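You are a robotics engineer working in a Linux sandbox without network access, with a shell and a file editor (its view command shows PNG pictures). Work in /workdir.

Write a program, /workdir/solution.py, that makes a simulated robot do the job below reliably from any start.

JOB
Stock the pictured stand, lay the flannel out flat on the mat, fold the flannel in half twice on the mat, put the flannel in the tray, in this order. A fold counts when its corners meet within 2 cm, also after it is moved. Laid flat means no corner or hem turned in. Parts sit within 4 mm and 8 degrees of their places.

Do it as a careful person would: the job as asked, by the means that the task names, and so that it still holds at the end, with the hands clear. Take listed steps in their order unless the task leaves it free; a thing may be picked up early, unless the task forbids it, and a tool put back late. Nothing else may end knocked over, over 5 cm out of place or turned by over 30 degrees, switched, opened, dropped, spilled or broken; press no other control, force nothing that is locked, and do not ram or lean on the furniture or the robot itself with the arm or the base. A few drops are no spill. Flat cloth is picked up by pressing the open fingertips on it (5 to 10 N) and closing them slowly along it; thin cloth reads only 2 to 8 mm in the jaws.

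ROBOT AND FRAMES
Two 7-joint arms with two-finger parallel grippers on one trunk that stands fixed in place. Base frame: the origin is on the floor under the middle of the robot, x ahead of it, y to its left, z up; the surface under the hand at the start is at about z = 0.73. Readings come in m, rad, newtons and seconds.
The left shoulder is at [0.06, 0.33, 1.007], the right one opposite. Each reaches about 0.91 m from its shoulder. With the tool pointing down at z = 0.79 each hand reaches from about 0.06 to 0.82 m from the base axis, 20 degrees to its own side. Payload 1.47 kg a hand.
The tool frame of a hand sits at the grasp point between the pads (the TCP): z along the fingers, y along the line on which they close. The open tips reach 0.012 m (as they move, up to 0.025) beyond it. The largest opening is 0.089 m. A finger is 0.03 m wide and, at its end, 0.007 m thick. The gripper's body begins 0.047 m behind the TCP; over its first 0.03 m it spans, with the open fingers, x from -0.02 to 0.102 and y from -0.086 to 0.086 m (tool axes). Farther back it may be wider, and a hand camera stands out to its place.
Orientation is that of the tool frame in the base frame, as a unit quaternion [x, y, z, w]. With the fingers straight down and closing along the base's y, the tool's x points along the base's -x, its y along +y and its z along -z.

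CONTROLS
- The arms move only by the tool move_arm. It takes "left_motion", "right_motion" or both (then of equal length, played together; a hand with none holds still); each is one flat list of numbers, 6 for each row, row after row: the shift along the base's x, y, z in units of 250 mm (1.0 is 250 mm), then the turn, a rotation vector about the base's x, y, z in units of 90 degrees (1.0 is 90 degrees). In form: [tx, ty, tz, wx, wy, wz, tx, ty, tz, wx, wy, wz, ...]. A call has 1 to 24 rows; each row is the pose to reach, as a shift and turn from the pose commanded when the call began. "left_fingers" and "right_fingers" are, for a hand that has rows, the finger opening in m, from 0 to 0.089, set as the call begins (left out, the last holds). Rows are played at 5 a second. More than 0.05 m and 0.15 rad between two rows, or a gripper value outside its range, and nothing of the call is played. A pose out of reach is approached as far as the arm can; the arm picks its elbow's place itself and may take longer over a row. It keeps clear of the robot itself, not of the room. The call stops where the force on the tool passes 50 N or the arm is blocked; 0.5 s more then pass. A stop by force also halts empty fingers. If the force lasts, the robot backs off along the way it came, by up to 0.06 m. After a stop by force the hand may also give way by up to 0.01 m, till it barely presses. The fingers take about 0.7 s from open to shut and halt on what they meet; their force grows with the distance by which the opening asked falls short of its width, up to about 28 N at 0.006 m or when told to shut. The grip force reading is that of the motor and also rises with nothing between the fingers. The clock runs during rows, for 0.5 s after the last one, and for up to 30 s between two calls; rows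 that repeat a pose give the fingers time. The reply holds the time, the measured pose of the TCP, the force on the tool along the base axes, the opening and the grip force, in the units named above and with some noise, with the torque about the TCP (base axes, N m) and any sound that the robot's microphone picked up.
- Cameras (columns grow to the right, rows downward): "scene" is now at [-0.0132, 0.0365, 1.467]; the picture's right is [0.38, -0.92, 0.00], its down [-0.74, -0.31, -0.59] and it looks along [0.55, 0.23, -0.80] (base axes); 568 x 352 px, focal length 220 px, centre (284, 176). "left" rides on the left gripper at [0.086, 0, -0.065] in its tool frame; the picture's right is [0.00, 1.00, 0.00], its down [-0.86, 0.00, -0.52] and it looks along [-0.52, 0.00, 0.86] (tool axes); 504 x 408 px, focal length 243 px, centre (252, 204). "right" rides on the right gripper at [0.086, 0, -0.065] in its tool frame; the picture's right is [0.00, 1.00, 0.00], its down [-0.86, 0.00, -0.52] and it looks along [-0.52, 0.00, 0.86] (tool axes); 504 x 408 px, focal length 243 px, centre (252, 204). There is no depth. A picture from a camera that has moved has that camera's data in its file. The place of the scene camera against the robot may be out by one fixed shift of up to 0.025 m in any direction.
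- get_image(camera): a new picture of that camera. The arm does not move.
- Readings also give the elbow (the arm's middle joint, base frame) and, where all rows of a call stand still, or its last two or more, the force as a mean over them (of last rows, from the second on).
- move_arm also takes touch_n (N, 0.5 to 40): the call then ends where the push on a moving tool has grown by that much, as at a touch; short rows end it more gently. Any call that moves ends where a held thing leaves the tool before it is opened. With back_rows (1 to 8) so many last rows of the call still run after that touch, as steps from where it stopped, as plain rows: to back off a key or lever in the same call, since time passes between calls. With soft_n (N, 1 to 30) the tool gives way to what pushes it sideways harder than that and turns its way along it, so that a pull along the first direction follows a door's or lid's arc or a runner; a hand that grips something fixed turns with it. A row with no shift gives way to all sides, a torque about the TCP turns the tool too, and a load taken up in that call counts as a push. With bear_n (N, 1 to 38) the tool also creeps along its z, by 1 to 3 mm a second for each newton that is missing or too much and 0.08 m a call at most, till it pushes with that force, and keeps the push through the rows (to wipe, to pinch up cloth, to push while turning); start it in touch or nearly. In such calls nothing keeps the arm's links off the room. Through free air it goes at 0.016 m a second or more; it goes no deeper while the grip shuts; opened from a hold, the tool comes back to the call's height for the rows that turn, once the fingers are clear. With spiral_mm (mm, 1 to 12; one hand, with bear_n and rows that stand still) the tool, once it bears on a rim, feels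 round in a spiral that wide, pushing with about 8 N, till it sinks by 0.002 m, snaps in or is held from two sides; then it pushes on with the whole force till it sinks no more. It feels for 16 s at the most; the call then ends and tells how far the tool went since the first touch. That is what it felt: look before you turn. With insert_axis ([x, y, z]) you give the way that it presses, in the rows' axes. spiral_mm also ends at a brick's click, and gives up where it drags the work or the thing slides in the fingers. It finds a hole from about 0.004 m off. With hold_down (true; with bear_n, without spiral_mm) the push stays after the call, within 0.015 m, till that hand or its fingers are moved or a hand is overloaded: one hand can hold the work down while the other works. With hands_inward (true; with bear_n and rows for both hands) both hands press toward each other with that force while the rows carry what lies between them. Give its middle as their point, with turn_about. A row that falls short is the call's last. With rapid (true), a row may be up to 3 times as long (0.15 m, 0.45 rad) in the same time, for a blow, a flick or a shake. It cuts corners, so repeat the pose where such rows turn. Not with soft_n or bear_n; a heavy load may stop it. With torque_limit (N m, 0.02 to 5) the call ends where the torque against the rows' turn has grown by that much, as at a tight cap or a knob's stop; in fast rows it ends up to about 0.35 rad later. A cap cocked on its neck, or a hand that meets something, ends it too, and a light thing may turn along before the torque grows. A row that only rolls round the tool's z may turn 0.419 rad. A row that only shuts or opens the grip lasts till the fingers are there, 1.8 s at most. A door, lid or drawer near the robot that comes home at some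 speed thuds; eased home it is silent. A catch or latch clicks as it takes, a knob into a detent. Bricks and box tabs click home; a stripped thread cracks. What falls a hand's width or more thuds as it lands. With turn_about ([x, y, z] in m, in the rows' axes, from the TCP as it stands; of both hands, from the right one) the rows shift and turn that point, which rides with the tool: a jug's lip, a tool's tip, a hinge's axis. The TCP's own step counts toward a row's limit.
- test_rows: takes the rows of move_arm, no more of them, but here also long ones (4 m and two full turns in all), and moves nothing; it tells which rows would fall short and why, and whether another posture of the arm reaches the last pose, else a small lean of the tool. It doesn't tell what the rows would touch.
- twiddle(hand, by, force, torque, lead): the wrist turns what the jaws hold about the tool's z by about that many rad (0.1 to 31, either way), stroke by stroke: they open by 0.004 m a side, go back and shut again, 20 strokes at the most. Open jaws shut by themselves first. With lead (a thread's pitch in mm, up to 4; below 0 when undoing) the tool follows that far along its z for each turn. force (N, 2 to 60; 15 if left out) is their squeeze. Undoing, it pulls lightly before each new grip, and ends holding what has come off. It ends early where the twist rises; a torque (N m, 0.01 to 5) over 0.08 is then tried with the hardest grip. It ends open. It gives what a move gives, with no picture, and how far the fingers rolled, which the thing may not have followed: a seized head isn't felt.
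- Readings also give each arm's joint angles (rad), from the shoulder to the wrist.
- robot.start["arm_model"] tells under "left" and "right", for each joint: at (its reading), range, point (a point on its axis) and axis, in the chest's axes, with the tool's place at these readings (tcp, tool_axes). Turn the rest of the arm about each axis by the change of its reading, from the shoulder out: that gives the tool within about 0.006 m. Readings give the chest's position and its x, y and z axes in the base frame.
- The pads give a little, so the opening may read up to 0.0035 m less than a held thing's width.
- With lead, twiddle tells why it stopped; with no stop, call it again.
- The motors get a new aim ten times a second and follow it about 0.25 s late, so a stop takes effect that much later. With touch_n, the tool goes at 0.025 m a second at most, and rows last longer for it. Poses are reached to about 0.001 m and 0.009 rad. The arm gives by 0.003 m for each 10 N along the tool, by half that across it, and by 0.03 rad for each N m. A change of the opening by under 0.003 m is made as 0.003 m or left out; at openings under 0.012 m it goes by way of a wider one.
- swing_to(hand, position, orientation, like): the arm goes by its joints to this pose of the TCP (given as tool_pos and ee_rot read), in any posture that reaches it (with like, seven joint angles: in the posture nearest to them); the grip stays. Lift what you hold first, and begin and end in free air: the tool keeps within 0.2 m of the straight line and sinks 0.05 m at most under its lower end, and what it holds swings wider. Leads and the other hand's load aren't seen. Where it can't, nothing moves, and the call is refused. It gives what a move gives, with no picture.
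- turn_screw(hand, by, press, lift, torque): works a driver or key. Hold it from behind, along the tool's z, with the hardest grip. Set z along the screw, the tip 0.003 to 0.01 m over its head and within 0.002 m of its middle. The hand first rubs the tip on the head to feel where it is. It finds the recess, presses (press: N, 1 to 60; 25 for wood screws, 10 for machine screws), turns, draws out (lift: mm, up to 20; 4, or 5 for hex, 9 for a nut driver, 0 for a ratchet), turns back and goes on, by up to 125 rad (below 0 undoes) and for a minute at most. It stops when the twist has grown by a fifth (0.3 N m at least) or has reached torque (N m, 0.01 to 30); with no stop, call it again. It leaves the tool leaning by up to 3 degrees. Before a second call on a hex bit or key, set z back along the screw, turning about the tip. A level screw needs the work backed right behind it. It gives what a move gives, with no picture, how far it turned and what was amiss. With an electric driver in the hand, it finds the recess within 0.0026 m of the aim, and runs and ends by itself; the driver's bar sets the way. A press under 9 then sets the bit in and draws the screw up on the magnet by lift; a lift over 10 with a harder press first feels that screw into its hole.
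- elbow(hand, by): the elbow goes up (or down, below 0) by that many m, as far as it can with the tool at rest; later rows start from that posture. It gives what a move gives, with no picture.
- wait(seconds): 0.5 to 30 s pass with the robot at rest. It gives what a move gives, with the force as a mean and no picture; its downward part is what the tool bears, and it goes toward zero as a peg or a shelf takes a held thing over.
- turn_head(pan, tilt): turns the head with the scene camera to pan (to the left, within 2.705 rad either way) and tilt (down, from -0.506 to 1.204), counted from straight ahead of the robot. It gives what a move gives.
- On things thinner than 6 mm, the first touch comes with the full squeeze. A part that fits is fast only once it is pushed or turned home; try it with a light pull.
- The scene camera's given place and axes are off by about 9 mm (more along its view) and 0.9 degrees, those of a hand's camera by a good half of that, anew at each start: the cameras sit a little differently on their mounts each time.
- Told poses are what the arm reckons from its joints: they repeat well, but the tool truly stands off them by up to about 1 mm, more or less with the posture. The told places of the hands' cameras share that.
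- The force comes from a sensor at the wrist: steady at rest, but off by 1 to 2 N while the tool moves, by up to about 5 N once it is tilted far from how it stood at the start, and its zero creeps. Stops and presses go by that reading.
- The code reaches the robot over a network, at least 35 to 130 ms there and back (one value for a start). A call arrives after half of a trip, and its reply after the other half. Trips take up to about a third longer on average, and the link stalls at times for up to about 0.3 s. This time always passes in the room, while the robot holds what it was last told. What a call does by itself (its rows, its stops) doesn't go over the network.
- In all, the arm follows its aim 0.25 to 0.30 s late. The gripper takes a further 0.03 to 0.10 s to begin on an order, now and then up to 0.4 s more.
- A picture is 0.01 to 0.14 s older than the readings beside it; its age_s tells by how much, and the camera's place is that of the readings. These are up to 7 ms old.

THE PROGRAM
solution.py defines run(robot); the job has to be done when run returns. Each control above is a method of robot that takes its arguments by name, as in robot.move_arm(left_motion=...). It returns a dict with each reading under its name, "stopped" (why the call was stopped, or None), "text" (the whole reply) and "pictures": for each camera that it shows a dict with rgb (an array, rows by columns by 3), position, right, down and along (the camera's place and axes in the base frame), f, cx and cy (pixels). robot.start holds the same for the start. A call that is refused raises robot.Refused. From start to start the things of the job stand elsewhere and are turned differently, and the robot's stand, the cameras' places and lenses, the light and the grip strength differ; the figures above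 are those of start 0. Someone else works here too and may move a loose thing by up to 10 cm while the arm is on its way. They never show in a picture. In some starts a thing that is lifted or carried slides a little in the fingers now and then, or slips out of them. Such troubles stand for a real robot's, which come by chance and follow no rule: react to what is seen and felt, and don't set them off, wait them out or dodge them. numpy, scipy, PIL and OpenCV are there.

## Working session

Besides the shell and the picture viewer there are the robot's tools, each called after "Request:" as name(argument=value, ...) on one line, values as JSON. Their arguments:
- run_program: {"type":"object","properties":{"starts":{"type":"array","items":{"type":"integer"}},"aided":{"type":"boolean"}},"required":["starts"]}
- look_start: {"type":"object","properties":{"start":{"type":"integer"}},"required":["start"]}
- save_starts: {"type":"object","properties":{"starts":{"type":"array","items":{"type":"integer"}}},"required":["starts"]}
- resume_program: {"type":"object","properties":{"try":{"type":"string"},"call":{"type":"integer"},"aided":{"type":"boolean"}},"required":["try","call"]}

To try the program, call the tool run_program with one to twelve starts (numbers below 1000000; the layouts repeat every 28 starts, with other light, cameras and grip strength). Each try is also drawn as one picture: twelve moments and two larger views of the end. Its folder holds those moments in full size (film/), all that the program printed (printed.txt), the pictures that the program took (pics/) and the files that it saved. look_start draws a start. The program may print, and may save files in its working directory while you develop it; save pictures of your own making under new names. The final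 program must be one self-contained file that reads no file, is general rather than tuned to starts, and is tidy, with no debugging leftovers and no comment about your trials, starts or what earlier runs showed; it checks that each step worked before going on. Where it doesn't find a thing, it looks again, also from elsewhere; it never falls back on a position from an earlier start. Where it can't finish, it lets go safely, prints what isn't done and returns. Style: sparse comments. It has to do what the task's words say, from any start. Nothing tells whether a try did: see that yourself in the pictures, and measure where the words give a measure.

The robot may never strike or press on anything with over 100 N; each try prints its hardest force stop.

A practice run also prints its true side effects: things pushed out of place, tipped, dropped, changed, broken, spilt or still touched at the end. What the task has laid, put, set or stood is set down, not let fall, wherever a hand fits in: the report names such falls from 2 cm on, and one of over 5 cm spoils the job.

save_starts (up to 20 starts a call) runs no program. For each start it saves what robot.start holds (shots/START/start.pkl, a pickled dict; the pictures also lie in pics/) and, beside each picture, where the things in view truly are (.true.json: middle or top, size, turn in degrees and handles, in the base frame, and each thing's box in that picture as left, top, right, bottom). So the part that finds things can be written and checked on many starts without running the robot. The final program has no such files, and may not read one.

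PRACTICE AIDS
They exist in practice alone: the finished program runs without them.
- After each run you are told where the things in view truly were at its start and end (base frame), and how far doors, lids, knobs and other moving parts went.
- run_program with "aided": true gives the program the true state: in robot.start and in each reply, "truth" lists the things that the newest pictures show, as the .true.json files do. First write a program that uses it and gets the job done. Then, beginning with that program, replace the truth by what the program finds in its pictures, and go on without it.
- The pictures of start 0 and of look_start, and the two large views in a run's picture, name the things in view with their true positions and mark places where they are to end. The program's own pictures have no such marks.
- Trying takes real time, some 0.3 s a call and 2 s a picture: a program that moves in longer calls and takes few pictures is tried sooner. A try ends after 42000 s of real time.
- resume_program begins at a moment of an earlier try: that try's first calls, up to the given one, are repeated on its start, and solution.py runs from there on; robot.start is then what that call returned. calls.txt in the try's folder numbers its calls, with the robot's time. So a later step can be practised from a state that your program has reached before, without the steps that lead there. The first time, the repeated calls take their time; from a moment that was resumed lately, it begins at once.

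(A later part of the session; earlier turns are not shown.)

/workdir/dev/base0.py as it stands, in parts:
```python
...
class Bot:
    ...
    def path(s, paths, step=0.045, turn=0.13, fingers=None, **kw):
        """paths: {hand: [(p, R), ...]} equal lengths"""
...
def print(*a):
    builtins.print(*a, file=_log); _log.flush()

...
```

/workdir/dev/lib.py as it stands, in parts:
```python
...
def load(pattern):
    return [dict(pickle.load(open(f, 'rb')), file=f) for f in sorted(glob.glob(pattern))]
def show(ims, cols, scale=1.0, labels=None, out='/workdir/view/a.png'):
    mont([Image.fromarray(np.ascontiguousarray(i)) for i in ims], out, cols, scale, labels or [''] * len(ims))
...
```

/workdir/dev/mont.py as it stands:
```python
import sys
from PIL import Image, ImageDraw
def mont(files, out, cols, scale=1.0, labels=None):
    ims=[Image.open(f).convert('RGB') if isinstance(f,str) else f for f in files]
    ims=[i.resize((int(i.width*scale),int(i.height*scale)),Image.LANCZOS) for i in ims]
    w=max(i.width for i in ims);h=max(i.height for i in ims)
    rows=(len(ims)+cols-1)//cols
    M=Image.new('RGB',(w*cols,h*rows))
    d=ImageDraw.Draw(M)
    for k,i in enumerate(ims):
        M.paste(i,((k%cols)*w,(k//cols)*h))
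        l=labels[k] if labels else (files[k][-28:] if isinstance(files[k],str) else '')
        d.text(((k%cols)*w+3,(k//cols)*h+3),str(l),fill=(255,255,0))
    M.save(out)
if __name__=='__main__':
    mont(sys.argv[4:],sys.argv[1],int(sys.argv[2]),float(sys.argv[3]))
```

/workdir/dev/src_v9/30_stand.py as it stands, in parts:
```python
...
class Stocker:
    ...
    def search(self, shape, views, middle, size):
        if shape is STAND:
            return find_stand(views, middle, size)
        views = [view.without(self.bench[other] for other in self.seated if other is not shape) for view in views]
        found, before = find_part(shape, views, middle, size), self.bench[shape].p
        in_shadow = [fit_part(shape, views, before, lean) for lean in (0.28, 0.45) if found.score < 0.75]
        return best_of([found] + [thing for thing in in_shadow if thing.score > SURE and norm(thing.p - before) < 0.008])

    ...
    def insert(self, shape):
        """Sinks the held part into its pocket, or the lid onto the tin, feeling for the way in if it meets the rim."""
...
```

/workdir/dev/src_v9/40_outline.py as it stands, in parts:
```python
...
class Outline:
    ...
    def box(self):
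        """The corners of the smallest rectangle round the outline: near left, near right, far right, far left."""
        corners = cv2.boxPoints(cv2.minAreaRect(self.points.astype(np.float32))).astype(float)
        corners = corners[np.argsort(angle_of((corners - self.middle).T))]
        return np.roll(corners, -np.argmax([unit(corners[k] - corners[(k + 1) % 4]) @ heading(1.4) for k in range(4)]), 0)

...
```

```bash
cd /workdir && cat > dev/f2b.py <<'EOF'
"""fold 2 records: corner positions relative to the right hand's tips, ordered top..bottom by the strip's layout"""
import sys,re,glob,numpy as np
def own(l): return np.array([[int(x) for x in c.split(',')] for c in re.search(r'own ((-?\d+,-?\d+,-?\d+ ?){4})',l).group(1).split()])
def tips(l): return [np.array(eval(x))*1000-[0,0,730] for x in re.findall(r'array\((\[[^]]*\])\)',l)]
for run in sys.argv[1:]:
  for d in sorted(glob.glob('/workdir/runs/%s_*'%run)):
    L=open(d+'/log.txt').read().split('\n')
    for i,l in enumerate(L):
        if l.startswith('STEP fold once -> 2') or l.startswith('STEP fold the flannel once -> 2'):
            prev=[k for k in L[:i] if k.startswith('outline')][-1]
            c=own(prev)
            flat=[k for k in L[:i] if k.startswith('outline') and 'PAIRS' not in k and 'ALL' not in k][-1]; f=own(flat)
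            # flat: far-right = top of packet
            fr=np.argmax(f@[1,-1,0]); fl=np.argmax(f@[1,1,0]); nr=np.argmax(f@[-1,-1,0]); nl=np.argmax(f@[-1,1,0])
            o=[fr,fl,nl,nr]
            print(d[-12:],'order c',o,'strip',' '.join(str(x) for x in c[o].tolist()))
            for k in L[i+1:i+40]:
                if k.startswith('plan'): print('   marks',[np.round(np.array(eval(x))*1000).astype(int).tolist() for x in re.findall(r'\(array\((\[[^]]*\])\), np',k)])
                if k.startswith(('high','first_high','first_down','down')):
                    t=tips(k)[1]; e=own(k)[o]-t
                    print('   %-10s tip %s'%(k.split()[0],t.round().astype(int)),'dx',e[:,0].round().astype(int),'dy',e[:,1].round().astype(int),'dz',e[:,2].round().astype(int),k[k.rindex('['):])
                if k.startswith('outline'):
                    e=own(k)[o]-[t[0],t[1],0]; print('   %-10s'%'after',' '*18,'dx',e[:,0].round().astype(int),'dy',e[:,1].round().astype(int),' z',e[:,2].round().astype(int),re.search(r'(ALL \d+|PAIRS \d+ \d+)?  ?own',k).group(1))
                if k.startswith('STEP'): break
EOF
python3 dev/f2b.py 058 | sed 's/np.int64//g'
```

```text
058_start392 order c [(0), (3), (2), (1)] strip [672, 111, 4] [665, 115, 1] [328, 115, 1] [335, 113, 1]
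   marks [[501, 278], [501, 107]]
   high       tip [616  94 164] dx [24  9  8 -5] dy [-33 -10 -24 -29] dz [-121 -140 -135 -121] [0.0035, 0.0045]
   down       tip [384  96  11] dx [123 135 134 111] dy [-34 -15 -22 -35] dz [-6 -9 -9 -9] [0.0035, 0.0045]
   after                         dx [123 135 134 111] dy [-34 -15 -22 -35]  z [5 2 2 2] ALL 31
058_start392 order c [(3), (2), (1), (0)] strip [665, 111, 4] [670, 116, 1] [336, 113, 9] [335, 112, 12]
   marks [[500, 276], [500, 105]]
   high       tip [615  94 165] dx [ 10  -3  -7 -18] dy [-32 -20 -12 -28] dz [-120 -133 -138 -120] [0.0035, 0.004]
   down       tip [383  96  12] dx [118 129 133 110] dy [-37 -26 -19 -37] dz [ -6 -12 -12 -12] [0.0035, 0.0045]
   after                         dx [117 129 133 110] dy [-37 -26 -19 -37]  z [7 1 1 1] ALL 29
058_start393 order c [(0), (1), (2), (3)] strip [618, 122, 2] [614, 125, 1] [276, 130, 1] [282, 124, 4]
   marks [[450, 291], [447, 120]]
   first_high tip [581  93 164] dx [  7   6   2 -16] dy [-32 -11 -19 -27] dz [-119 -139 -136 -125] [0.004, 0.0044]
   first_down tip [348  95  12] dx [120 136 132 112] dy [-35 -16 -22 -35] dz [ -9  -6 -11  -8] [0.004, 0.0048]
   high       tip [581  93 164] dx [  1   5   3 -11] dy [-32 -11 -18 -28] dz [-120 -139 -139 -125] [0.004, 0.0044]
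   down       tip [349  95  12] dx [119 136 134 114] dy [-35 -14 -20 -33] dz [ -8  -6 -11  -8] [0.004, 0.0048]
   after                         dx [120 137 135 114] dy [-34 -13 -20 -33]  z [3 5 1 4] ALL 30
058_start393 order c [(1), (2), (3), (0)] strip [618, 122, 3] [620, 123, 2] [282, 128, 2] [281, 123, 9]
   marks [[450, 289], [449, 119]]
   first_high tip [581  95 164] dx [  6   7   0 -16] dy [-39 -38 -37 -57] dz [-114 -120 -116  -98] [0.004, 0.0052]
   first_down tip [349  97  14] dx [116 118 105  85] dy [-42 -42 -42 -65] dz [ -8  -9 -13 -11] [0.004, 0.006]
   high       tip [580  95 163] dx [  6   9   3 -13] dy [-39 -37 -36 -55] dz [-113 -119 -116  -99] [0.004, 0.0052]
   down       tip [348  97  13] dx [115 118 109  82] dy [-43 -42 -40 -66] dz [ -7  -9 -12  -9] [0.004, 0.006]
   after                         dx [114 117 107  81] dy [-44 -44 -42 -67]  z [5 3 1 3] ALL 43
058_start394 order c [(0), (3), (2), (1)] strip [607, 98, 2] [604, 101, 1] [267, 102, 1] [274, 100, 3]
   marks [[437, 264], [438, 94]]
   high       tip [583  91 162] dx [ 12   1  -1 -10] dy [-25 -21 -24 -24] dz [-114 -118 -120 -112] [0.0036, 0.0044]
   down       tip [351  93  14] dx [110 112 110  97] dy [-29 -26 -28 -31] dz [ -9 -11 -12 -11] [0.0039, 0.0047]
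   after                         dx [109 111 109  96] dy [-29 -27 -29 -32]  z [5 3 2 3] ALL 16
058_start397 order c [(0), (3), (2), (1)] strip [598, 85, 2] [594, 91, 1] [257, 90, 1] [266, 87, 13]
   marks [[428, 251], [429, 81]]
   first_high tip [582  93 163] dx [ 21   4   2 -13] dy [-30 -11 -19 -26] dz [-118 -135 -137 -121] [0.004, 0.0044]
   first_down tip [350  95  12] dx [122 135 133 113] dy [-34 -18 -21 -32] dz [ -6 -10 -10 -10] [0.004, 0.0048]
   high       tip [582  94 164] dx [ 10   1   0 -13] dy [-30 -12 -20 -27] dz [-122 -138 -139 -122] [0.004, 0.0044]
   down       tip [349  95  12] dx [121 135 133 114] dy [-35 -18 -23 -32] dz [ -7 -11 -11 -11] [0.004, 0.0048]
   after                         dx [123 135 133 114] dy [-35 -18 -23 -32]  z [5 1 1 1] ALL 25
058_start398 order c [(0), (1), (2), (3)] strip [618, 99, 2] [619, 103, 1] [281, 99, 1] [284, 101, 3]
   marks [[451, 265], [450, 95]]
   high       tip [582  94 164] dx [ 10   0  -4 -12] dy [-31  -2 -15 -22] dz [-119 -139 -138 -127] [0.004, 0.0048]
   down       tip [349  96  13] dx [119 135 131 116] dy [-32 -12 -20 -28] dz [-12 -11 -12 -12] [0.0044, 0.0048]
   after                         dx [119 135 132 116] dy [-32 -12 -20 -28]  z [1 2 1 1] ALL 26
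058_start398 order c [(2), (1), (0), (3)] strip [619, 97, 3] [614, 101, 2] [279, 99, 4] [287, 103, 17]
   marks [[450, 264], [449, 94]]
   high       tip [582  92 162] dx [  4   3 -11 -21] dy [-32 -11 -23 -21] dz [-123 -137 -135 -127] [0.0032, 0.0044]
   down       tip [350  92  13] dx [127 136 127 119] dy [-32 -14 -26 -27] dz [ -9   0 -12 -11] [0.0036, 0.0048]
   after                         dx [127 136 127 118] dy [-33 -14 -26 -28]  z [ 2 11  1  2] ALL 25
058_start399 order c [(1), (2), (3), (0)] strip [602, 190, 9] [606, 186, 4] [268, 191, 2] [267, 185, 10]
   marks [[436, 352], [435, 182]]
   first_high tip [581 156 167] dx [ 18  14  -5 -10] dy [-20 -19 -10 -30] dz [-128 -135 -138 -126] [0.0036, 0.0044]
   first_down tip [349 158  14] dx [124 131 131 110] dy [-26 -26 -14 -40] dz [ -1  -7 -13 -13] [0.0036, 0.0048]
   high       tip [581 157 166] dx [15 16 -2 -2] dy [-21 -18 -11 -32] dz [-126 -136 -140 -126] [0.0036, 0.0044]
   down       tip [349 159  14] dx [124 133 132 111] dy [-25 -24 -14 -40] dz [ -1  -7 -13 -13] [0.0036, 0.0048]
   after                         dx [123 132 131 110] dy [-27 -25 -15 -41]  z [13  7  1  1] ALL 33
058_start400 order c [(0), (1), (2), (3)] strip [621, 160, 2] [619, 166, 1] [282, 164, 1] [286, 162, 2]
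   marks [[451, 324], [450, 153]]
   high       tip [581 141 164] dx [  4   0  -7 -14] dy [-32 -11 -15 -23] dz [-116 -138 -140 -122] [0.0036, 0.0043]
   down       tip [348 143  12] dx [116 136 134 112] dy [-36 -16 -18 -30] dz [-10  -6 -11 -11] [0.0041, 0.0043]
   after                         dx [116 136 134 112] dy [-36 -16 -18 -30]  z [1 6 1 1] ALL 28
058_start407 order c [(3), (2), (1), (0)] strip [601, 77, 8] [608, 72, 1] [272, 92, 1] [274, 83, 8]
   marks [[446, 243], [440, 76]]
   first_high tip [582  93 164] dx [  1 -17 -14 -22] dy [-21 -15  -9 -32] dz [-122 -134 -138 -119] [0.0036, 0.0043]
   first_down tip [349  96  13] dx [121 133 132 107] dy [-25 -24 -14 -41] dz [  1 -12 -12 -12] [0.004, 0.0049]
   high       tip [581  94 164] dx [  2 -13 -12 -20] dy [-22 -16 -10 -32] dz [-122 -136 -138 -120] [0.0036, 0.0043]
   down       tip [349  96  12] dx [121 134 133 108] dy [-26 -24 -16 -42] dz [  2 -12 -12 -12] [0.004, 0.0049]
   after                         dx [121 134 133 108] dy [-26 -24 -16 -42]  z [14  1  1  1] ALL 36
058_start407 order c [(2), (1), (0), (3)] strip [607, 75, 10] [613, 76, 1] [276, 73, 1] [278, 75, 12]
   marks [[445, 238], [444, 70]]
   first_high tip [583  91 162] dx [ 14  -4  -3 -21] dy [-30 -23 -30 -26] dz [-109 -122 -118 -115] [0.004, 0.0043]
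   first_down tip [349  94  12] dx [107 116 114 108] dy [-35 -31 -34 -34] dz [  2  -5  -8 -10] [0.004, 0.0049]
   high       tip [584  91 163] dx [20  4  4 -9] dy [-29 -22 -29 -27] dz [-109 -122 -120 -118] [0.004, 0.0043]
   down       tip [349  94  10] dx [108 117 114 108] dy [-34 -30 -34 -34] dz [ 5 -3 -6 -8] [0.004, 0.0049]
   after                         dx [109 117 114 108] dy [-34 -30 -34 -34]  z [14  7  4  2] ALL 12
058_start408 order c [(0), (1), (2), (3)] strip [602, 108, 1] [597, 118, 1] [263, 121, 1] [269, 110, 7]
   marks [[432, 277], [431, 108]]
   high       tip [582  91 162] dx [  1  -4  -9 -18] dy [-14   0  -2 -23] dz [-130 -138 -140 -120] [0.0036, 0.0044]
   down       tip [348  92  10] dx [128 134 134 110] dy [-19  -7  -7 -28] dz [-7 -7 -9 -1] [0.0041, 0.0044]
   after                         dx [128 134 134 110] dy [-20  -8  -7 -28]  z [2 3 1 8] ALL 33
058_start412 order c [(0), (1), (2), (3)] strip [615, 99, 1] [611, 99, 1] [273, 106, 1] [284, 98, 8]
   marks [[448, 266], [445, 97]]
   high       tip [583  92 164] dx [ -1   1  -1 -14] dy [-29 -14 -19 -29] dz [-122 -136 -136 -117] [0.0041, 0.0044]
   down       tip [351  95  12] dx [121 134 133 108] dy [-33 -18 -22 -35] dz [ -9 -10 -11  -5] [0.0041, 0.0048]
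   after                         dx [121 134 133 108] dy [-33 -19 -22 -36]  z [2 2 1 7] ALL 31
058_start412 order c [(3), (2), (1), (0)] strip [596, 102, 5] [613, 100, 4] [276, 107, 1] [280, 100, 9]
   marks [[445, 262], [446, 96]]
   high       tip [583  95 163] dx [ -5  -5 -11 -26] dy [-21 -16 -10 -29] dz [-119 -134 -138 -117] [0.0044, 0.0048]
   down       tip [350  97  12] dx [119 133 134 108] dy [-26 -21 -14 -39] dz [ -1  -8  -9 -11] [0.0044, 0.0051]
   after                         dx [118 133 134 107] dy [-26 -22 -14 -39]  z [11  4  3  1] ALL 37
058_start415 order c [(0), (3), (2), (1)] strip [610, 135, 2] [606, 138, 1] [269, 140, 1] [276, 137, 10]
   marks [[441, 300], [441, 131]]
   first_high tip [582 104 162] dx [ 10   4  -2 -18] dy [-27 -23 -28 -28] dz [-114 -118 -120 -110] [0.004, 0.0048]
   first_down tip [351 106  13] dx [112 112 110  98] dy [-30 -28 -32 -34] dz [ -8 -10 -11 -12] [0.0044, 0.0052]
   high       tip [583 103 162] dx [13  7  3 -8] dy [-27 -22 -28 -27] dz [-112 -117 -119 -112] [0.004, 0.0048]
   down       tip [351 106  13] dx [112 112 110  99] dy [-32 -28 -34 -34] dz [ -8 -10 -10 -12] [0.0044, 0.0052]
   after                         dx [110 110 108  97] dy [-32 -28 -34 -34]  z [5 3 3 1] ALL 14
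058_start418 order c [(0), (3), (2), (1)] strip [613, 86, 8] [616, 97, 1] [279, 87, 1] [280, 92, 15]
   marks [[445, 254], [445, 84]]
   high       tip [583  91 163] dx [  4   2  -3 -27] dy [-31 -21 -25 -20] dz [-116 -122 -121 -114] [0.0036, 0.006]
   down       tip [352  92  11] dx [116 118 116  92] dy [-32 -24 -26 -12] dz [ -2  -8  -8 -10] [0.0039, 0.0068]
   after                         dx [116 120 116  92] dy [-32 -24 -26 -12]  z [9 3 2 1] ALL 32
```

```bash
cd /workdir && cat > dev/f2c.py <<'EOF'
"""fold 2 records: how far each corner was drawn in at lift and shut"""
import sys,re,glob,numpy as np
def own(l): return np.array([[int(x) for x in c.split(',')] for c in re.search(r'own ((-?\d+,-?\d+,-?\d+ ?){4})',l).group(1).split()])
for run in sys.argv[1:]:
  for d in sorted(glob.glob('/workdir/runs/%s_*'%run)):
    L=open(d+'/log.txt').read().split('\n')
    for i,l in enumerate(L):
        if l.startswith('STEP fold once -> 2') or l.startswith('STEP fold the flannel once -> 2'):
            c=own([k for k in L[:i] if k.startswith('outline')][-1])
            f=own([k for k in L[:i] if k.startswith('outline') and 'PAIRS' not in k and 'ALL' not in k][-1])
            o=[np.argmax(f@w) for w in ([1,-1,0],[1,1,0],[-1,1,0],[-1,-1,0])]
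            out='%s c%d%d'%(d[-3:],o[0],o[1])
            for k in L[i+1:i+40]:
                if k.startswith(('lift','shut')):
                    e=(own(k)-c)[o]; out+=' | %s in %s dy %s'%(k[:4],e[:,0]*[-1,-1,1,1],e[:,1])
                if k.startswith(('high','first_high')): out+=' hang %s'%(own(k)[o,2]-164); break
            print(out)
EOF
python3 dev/f2c.py 058; for r in 051 052 053 054 055 057; do echo $r; grep -hE '^(outline|lift|shut|high|down|z|H)' runs/${r}_*/log.txt | cut -c1-200 | head -14; done
```

```text
392 c03 | shut in [1 1 3 3] dy [18 15 14 13] | lift in [12  9 13 13] dy [31 28 28 28] | shut in [39 30 39 47] dy [13 23 16 10] hang [-121 -140 -135 -121]
392 c32 | shut in [2 3 2 2] dy [11 12 12 12] | lift in [16 16 15 17] dy [24 24 23 24] | shut in [44 41 30 38] dy [ 5 11 20  9] hang [-119 -132 -137 -119]
393 c01 | shut in [2 1 4 3] dy [16 14 14 16] | lift in [20 18 21 22] dy [27 25 25 27] | shut in [40 34 40 40] dy [10 23 13 13] hang [-119 -139 -136 -125]
393 c12 | shut in [3 3 2 2] dy [14 15 11 12] | lift in [17 17 18 19] dy [26 27 25 25] | shut in [52 52 51 51] dy [ 9  9  2 -9] hang [-115 -120 -116  -99]
394 c03 | shut in [4 2 3 2] dy [18 15 13 13] | lift in [21 18 20 20] dy [29 27 27 27] | shut in [54 49 53 51] dy [17 16  8 11] hang [-116 -120 -123 -115]
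397 c03 | shut in [5 2 2 2] dy [16 13 12 12] | lift in [18 14 15 16] dy [27 23 26 27] | shut in [40 32 41 43] dy [14 21 10  6] hang [-119 -136 -138 -122]
398 c01 | shut in [4 5 3 3] dy [15 13 12 12] | lift in [21 21 21 21] dy [25 23 25 24] | shut in [39 36 36 36] dy [ 7 21 21 15] hang [-119 -139 -138 -127]
398 c21 | shut in [2 2 1 2] dy [15 13 14 13] | lift in [16 15 15 16] dy [28 26 27 26] | shut in [37 32 36 34] dy [13 23 18 16] hang [-125 -139 -137 -129]
399 c12 | shut in [4 3 2 2] dy [15 16 14 15] | lift in [20 19 17 18] dy [27 27 27 27] | shut in [40 40 37 41] dy [15 16 21 11] hang [-125 -132 -135 -123]
400 c01 | shut in [3 2 2 3] dy [15 12 11 12] | lift in [21 18 19 22] dy [25 22 24 25] | shut in [41 36 37 47] dy [ 6 17 14  7] hang [-116 -137 -139 -121]
407 c32 | shut in [3 3 2 2] dy [14 15 11 12] | lift in [19 19 20 20] dy [24 25 21 21] | shut in [37 36 37 38] dy [14 20 17  9] hang [-122 -134 -138 -119]
407 c21 | shut in [3 3 3 3] dy [11 12 12 12] | lift in [18 18 19 20] dy [24 25 24 24] | shut in [50 51 50 52] dy [11 12 11 11] hang [-111 -124 -120 -117]
408 c01 | shut in [5 4 3 2] dy [15 12 15 15] | lift in [20 18 17 19] dy [23 21 25 26] | shut in [37 35 38 48] dy [21 20 15  3] hang [-132 -139 -142 -122]
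412 c01 | shut in [2 1 4 3] dy [16 13 12 13] | lift in [21 19 22 23] dy [26 24 24 24] | shut in [43 35 41 46] dy [11 20 13 10] hang [-122 -136 -136 -117]
412 c32 | shut in [3 2 2 2] dy [15 17 12 12] | lift in [18 17 18 18] dy [25 27 21 21] | shut in [35 37 36 39] dy [16 19 16  8] hang [-120 -135 -139 -118]
415 c03 | shut in [4 2 2 3] dy [16 14 12 12] | lift in [18 16 18 19] dy [28 25 27 27] | shut in [54 49 53 50] dy [15 14  6 10] hang [-115 -119 -121 -111]
418 c03 | shut in [3 3 3 4] dy [13 11 13 13] | lift in [14 15 16 18] dy [29 27 28 28] | shut in [51 52 47 49] dy [13 12 15 16] hang [-117 -123 -122 -115]
051
z60     t525 l [496.3 268.7  59.8] F-0.2 Mx-0.02 g3.6 | r [495.5  96.9 111.2] F0.4 Mx-0.05 g88.9 top 0.805 PAIRS 7 10 own 654,143,2 346,143,1 337,148,1 647,143,1
z90     t527 l [495.7 268.9  89.6] F-0.1 Mx-0.03 g3.6 | r [495.5  96.9 111.2] F0.3 Mx-0.05 g88.9 top 0.835 PAIRS 6 11 own 636,158,2 362,154,1 353,160,1 630,158,1
z120    t529 l [495.9 268.6 120.4] F-0.3 Mx-0.05 g3.6 | r [495.5  96.9 111.2] F0.4 Mx-0.01 g88.9 top 0.866 PAIRS 6 10 own 607,168,2 387,168,1 379,174,1 601,168,1
z150    t531 l [496.2 269.1 149.6] F-0.3 Mx-0.04 g3.6 | r [495.5  96.9 111.2] F0.3 Mx-0.03 g88.9 top 0.895 PAIRS 6 13 own 557,178,1 415,185,1 408,196,1 551,179,1
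z180    t533 l [495.4 268.3 179.7] F-0.0 Mx-0.09 g3.6 | r [495.5  96.9 111.2] F0.4 Mx-0.03 g88.9 top 0.925 PAIRS 20 32 own 522,227,1 446,184,1 431,197,1 509,198,1
z220    t536 l [496.4 268.4 220.1] F-0.2 Mx-0.07 g3.6 | r [495.5  96.9 111.2] F0.3 Mx-0.04 g88.9 top 0.965 ALL 28 own 486,223,26 473,199,32 470,214,19 473,212,24
052
lift    t526 l [495.9 268.7 104.7] F0.1 Mx-0.07 g3.6 | r [495.6 184.5 128.9] F0.5 Mx-0.02 g49.7 top 0.854 PAIRS 6 10 own 616,161,1 377,162,1 369,168,1 610,161,1
shut    t541 l [495.9 268.7 104.7] F-0.1 Mx-0.04 g3.6 | r [495.5 139.6  49.8] F0.3 Mx-0.02 g4.3 top 0.853 PAIRS 6 9 own 609,162,2 397,157,2 389,160,1 603,162,1
053
lift    t525 r [495.6 189.8 106.5] F0.5 Mx-0.02 g49.7 top 0.831 PAIRS 7 11 own 639,153,1 360,150,1 351,156,1 632,153,1
shut    t536 r [495.7 146.4  13.4] F3.9 Mx-0.07 g5.0 top 0.829 PAIRS 4 10 own 615,145,1 392,134,1 383,139,1 612,148,1
high open 0.07 top 0.963 ALL 28 own 636,52,71 613,42,83 621,47,67 624,54,68 [array([0.6179, 0.2324, 0.919 ]), array([0.6183, 0.091 , 0.9126])] [0.0036, 0.0043]
down open 0.23 top 0.791 ALL 31 own 479,50,3 450,40,2 478,46,1 477,52,3 [array([0.3589, 0.2324, 0.7402]), array([0.3667, 0.091 , 0.7402])] [0.004, 0.0043]
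outline 0.269 uneven 244.8 [0.1804 0.1749] open 0.27 top 0.75 ALL 30 own 480,49,3 452,39,3 479,46,1 478,52,3 fill 0.957 True
shut open 0.24 top 0.756 ALL 31 own 477,49,4 448,39,3 475,46,1 475,52,3 [] []
high open 0.07 top 0.941 ALL 34 own 620,-212,56 590,-206,42 605,-223,51 606,-214,54 [array([ 0.6147, -0.065 ,  0.9207]), array([ 0.6079, -0.2111,  0.9188])] [0.0036, 0.0047]
down open 0.22 top 0.767 ALL 13 own 512,-215,10 511,-213,5 506,-225,7 507,-216,9 [array([ 0.3861, -0.0547,  0.7454]), array([ 0.3795, -0.2006,  0.7463])] [0.0036, 0.0047]
outline 0.255 uneven 249.4 [0.1758 0.1695] open 0.26 top 0.754 ALL 13 own 512,-214,10 511,-213,6 507,-225,7 508,-215,9 fill 0.962 True
054
lift open 0.43 top 0.807 PAIRS 7 11 own 653,142,2 348,142,1 339,148,1 646,143,1 [array([0.4963, 0.2691, 0.7875])] [0.0036]
shut open 0.35 top 0.804 PAIRS 5 9 own 613,124,1 386,112,2 377,114,1 613,129,1 [array([0.4958, 0.268 , 0.7883])] [0.0036]
high open 0.07 top 0.96 ALL 18 own 686,46,69 668,46,73 674,46,62 677,53,63 [array([0.6789, 0.2306, 0.9191]), array([0.6782, 0.0912, 0.9121])] [0.0036, 0.0043]
down open 0.24 top 0.792 ALL 23 own 547,52,4 531,47,1 549,51,1 551,58,2 [array([0.4194, 0.2321, 0.7505]), array([0.4315, 0.0926, 0.7495])] [0.0036, 0.0043]
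outline 0.264 uneven 246.6 [0.173  0.1743] open 0.27 top 0.751 ALL 23 own 547,52,4 531,47,1 549,51,1 551,58,2 fill 0.982 True
055
high open 0.06 top 0.946 ALL 17 own 658,57,52 641,56,56 649,56,49 652,63,48 [array([0.653 , 0.2312, 0.9201]), array([0.6528, 0.0915, 0.8965])] [0.0036, 0.0043]
down open 0.22 top 0.792 ALL 20 own 538,58,4 519,54,1 533,57,3 537,63,3 [array([0.3977, 0.2303, 0.7428]), array([0.4214, 0.094 , 0.7425])] [0.0036, 0.0043]
outline 0.266 uneven 245.8 [0.1713 0.1806] open 0.27 top 0.753 ALL 19 own 476,40,3 471,42,1 486,43,3 489,49,3 fill 0.966 True
057
lift open 0.43 top 0.807 PAIRS 7 11 own 653,142,2 348,142,1 339,148,1 646,143,1 [array([0.4963, 0.2691, 0.7875])] [0.0036]
shut open 0.38 top 0.782 PAIRS 15 21 own 627,122,1 377,113,1 361,126,1 629,137,1 [array([0.4958, 0.2683, 0.7662])] [0.0036]
high open 0.07 top 0.934 ALL 22 own 629,81,28 611,77,34 613,89,17 616,94,21 [array([0.6182, 0.2318, 0.9183]), array([0.617 , 0.0911, 0.8887])] [0.0036, 0.004]
down open 0.23 top 0.775 ALL 33 own 519,76,1 497,67,4 521,85,1 522,88,2 [array([0.3608, 0.2311, 0.7423]), array([0.387 , 0.0927, 0.7402])] [0.004, 0.004]
```

```bash
cd /workdir && ls runs/051*/*.pkl runs/052*/*.pkl | xargs -n1 basename | tr '\n' ' '; cat dev/pick.py; cat dev/lab.py; ls dev; ls -t dev/exp_l* | head -3
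```

```text
p003_left_dbgz60.pkl p004_right_dbgz60.pkl p006_left_dbgz90.pkl p007_right_dbgz90.pkl p009_left_dbgz120.pkl p010_right_dbgz120.pkl p012_left_dbgz150.pkl p013_right_dbgz150.pkl p015_left_dbgz180.pkl p016_right_dbgz180.pkl p018_left_dbgz220.pkl p019_right_dbgz220.pkl p003_left_dbglift.pkl p004_right_dbglift.pkl p006_left_dbgover.pkl p007_right_dbgover.pkl p009_left_dbgdie.pkl p010_right_dbgdie.pkl p012_left_dbgs85.pkl p013_right_dbgs85.pkl p015_left_dbgs115.pkl p016_right_dbgs115.pkl p018_left_dbgs140.pkl p019_right_dbgs140.pkl p021_left_dbgshut.pkl p022_right_dbgshut.pkl p024_left_dbghang.pkl p025_right_dbghang.pkl """pick.py cols scale x0 y0 x1 y1 run:num,num ..."""
import sys; sys.path.insert(0,'/workdir/dev')
from lib import *
cols,scale=int(sys.argv[1]),float(sys.argv[2]); box=list(map(int,sys.argv[3:7])); ims=[];lab=[]
for a in sys.argv[7:]:
    r,ns=a.split(':')
    for n in ns.split(','):
        for p in load(glob.glob('/workdir/runs/'+r+'*')[0]+'/p%03d_*.pkl'%int(n)):
            im=p['rgb'][box[1]:box[3],box[0]:box[2]].astype(np.float32)/255
            ims.append((np.clip(im*1.2,0,1)**0.7*255).astype(np.uint8)); lab.append(r[-3:]+' '+p['file'].split('/')[-1][1:-4])
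show(ims,cols,scale,lab)

import re, glob
RUN = int(os.path.basename(os.getcwd())[:3])
def lab(robot, source):
    rig = Rig(Spy(robot)); bench = Bench(rig)
    t = open('/workdir/runs/%s/log.txt' % source).read()
    for h, x in zip(HANDS, re.findall(r"array\((\[[^]]*\])\)", t[t.index('wall'):].split('\n')[0])): rig.mount[h] = np.array(eval(x))
    T = {}
    for f in sorted(glob.glob('/workdir/runs/%s/p*.pkl' % source)): T.update(pickle.load(open(f, 'rb'))['truth'])
    def th(shape, t, dy=0): return Thing(shape, np.array(t.get('centre', t.get('top')), float), turned(np.radians(t['yaw'] + dy)))
    bench.note(th(MAT, T['mat'], 90)); bench.note(th(TRAY, T['tray'])); bench.note(th(LEAFLET, T['leaflet'], 90))
    bench.note(th(BOARD, T['polishing board'], 90)); bench.note(th(STAND, T['polishing stand']))
    bench.wall = bench[MAT].p[1] + 0.6
    print('wall', 0.6, rig.mount)
    return rig, bench
def corners(): return np.array(TRUTH['flannel']['own_corners'])
def snap(rig, tag, hands=HANDS):
    def call():
        for h in hands: rig.look(h)
    call.__code__ = call.__code__.replace(co_name='dbg' + tag)
    call()
    out = []
    for h in hands:
        q = rig.pose(h); tips = q.point([0, 0, tip_reach(rig.gap(h))])
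        out.append('%s %s F%.1f Mx%.2f g%.1f' % (h[0], np.round((tips - TABLE * UP) * 1000, 1), rig.force(h)[2], q.rot.inv().apply(rig.now[h + '_moment'])[0], rig.gap(h) * 1000))
    print('%-7s' % tag, 't%.0f' % rig.now['t'], ' | '.join(out), cloth_truth()[10:])
def shift(rig, v, hands=HANDS, **o):
    return rig.move({h: [rig.aim[h].moved(np.asarray(v, float))] for h in hands}, **o)
base0.py
build.sh
corner_pics.py
corners.py
cu.py
curl.py
devtools.py
eval_parts.py
exp_c1.py
exp_c2.py
exp_c3.py
exp_c4.py
exp_c5.py
exp_c6.py
exp_cloth.py
exp_l1.py
exp_l2.py
exp_l3.py
exp_l4.py
exp_l5.py
exp_l6.py
exp_l7.py
exp_l8.py
exp_l9.py
exp_s2.py
exp_stock.py
exp_survey.py
f1.py
f2.py
f2b.py
f2c.py
f2pics.py
f3.py
flats.py
flats2.py
hist.py
lab.py
lab_a.py
lab_b.py
lab_c.py
lab_m1.py
lab_m2.py
lab_m3.py
lab_m4.py
lab_m5.py
lab_m6.py
lab_m7.py
labpics.py
layers.py
lg.sh
lib.py
mont.py
ortho.py
packs.py
pick.py
plan_pic.py
pm.py
repinch.py
rooms.py
shear.py
src_v1
src_v2
src_v3
src_v4
src_v5
src_v5b
src_v6
src_v7
src_v8
src_v9
strip.py
sub.py
t_block.py
t_choose.py
t_cloth.py
t_elbow.py
t_flip.py
t_flip2.py
t_mat.py
t_mock.py
t_mock6.py
t_plan.py
t_restow.py
t_ret.py
t_stand.py
tops.py
tune.py
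z2.sh
zoom.py
zt.py
dev/exp_l9.py
dev/exp_l8.py
dev/exp_l7.py
```

```bash
cd /workdir && python3 dev/pick.py 3 1.0 0 0 504 408 051:4,7,10,13,16,19
```

```text
(no output)
```

View /workdir/view/a.png

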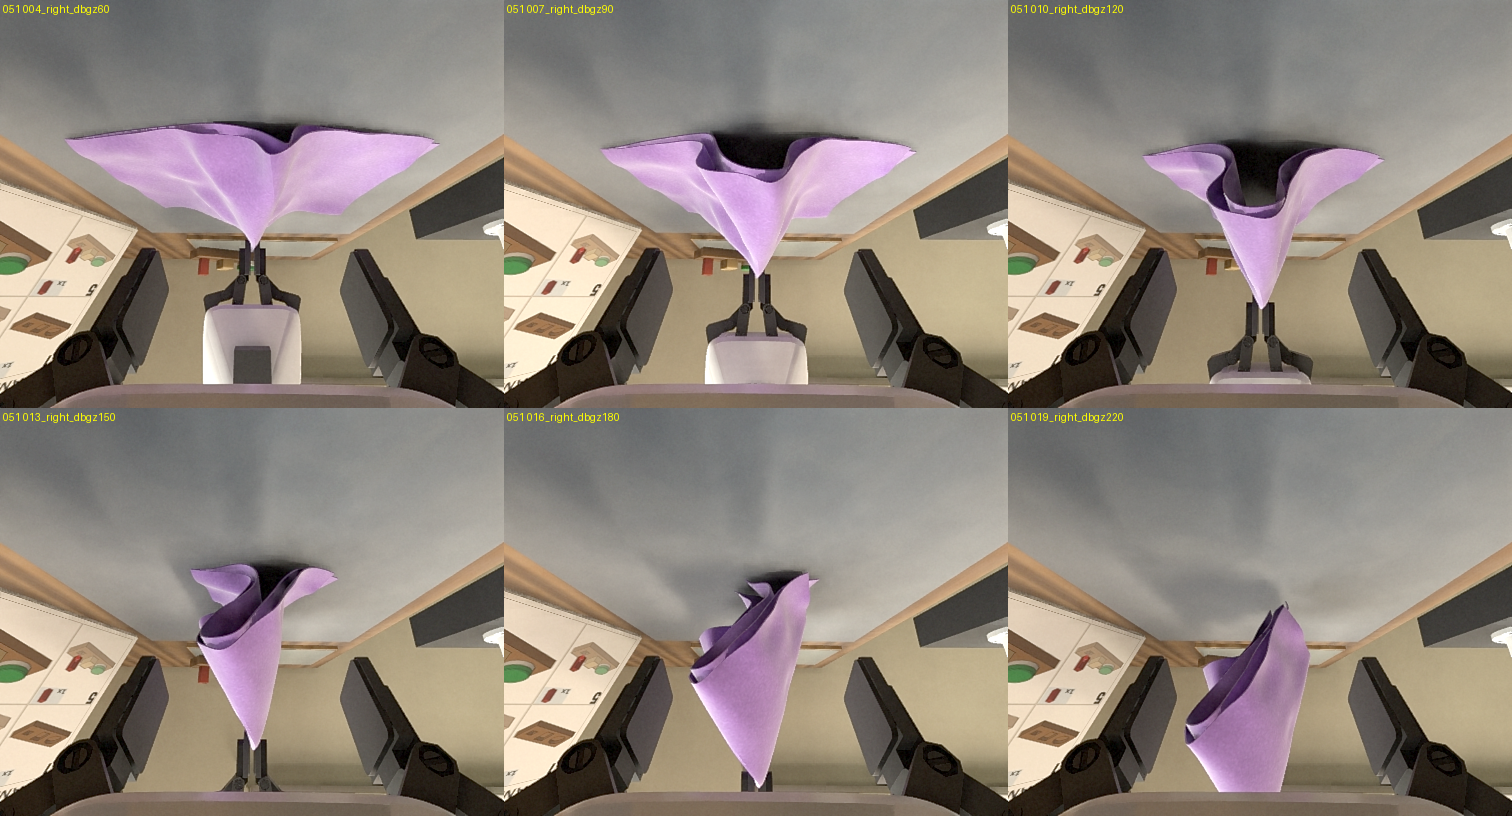

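```bash
cd /workdir && cat > dev/tagpics.py <<'EOF'
"""tagpics.py cols scale x0 y0 x1 y1 run hand tag by [starts]: first-per-run pictures with a tag"""
import sys; sys.path.insert(0,'/workdir/dev')
from lib import *
cols,scale=int(sys.argv[1]),float(sys.argv[2]); box=list(map(int,sys.argv[3:7])); run,hand,tag,by=sys.argv[7:11]; ims=[];lab=[]
for d in sorted(glob.glob('/workdir/runs/%s_*'%run)):
    if sys.argv[11:] and d.split('start')[-1] not in sys.argv[11:]: continue
    for p in load(d+'/p*_%s_dbg%s.pkl'%(hand,tag)):
        if by!='-' and by not in p['by']: continue
        im=p['rgb'][box[1]:box[3],box[0]:box[2]].astype(np.float32)/255
        ims.append(np.ascontiguousarray((np.clip(im*1.2,0,1)**0.7*255).astype(np.uint8)[::-1,::-1])); lab.append(d[-3:]+' '+p['file'].split('/')[-1][1:4])
print(len(ims)); show(ims[:30],cols,scale,lab[:30])
EOF
python3 dev/tagpics.py 6 1.0 120 110 390 400 058 right shut take_layers
```

```text
32
```

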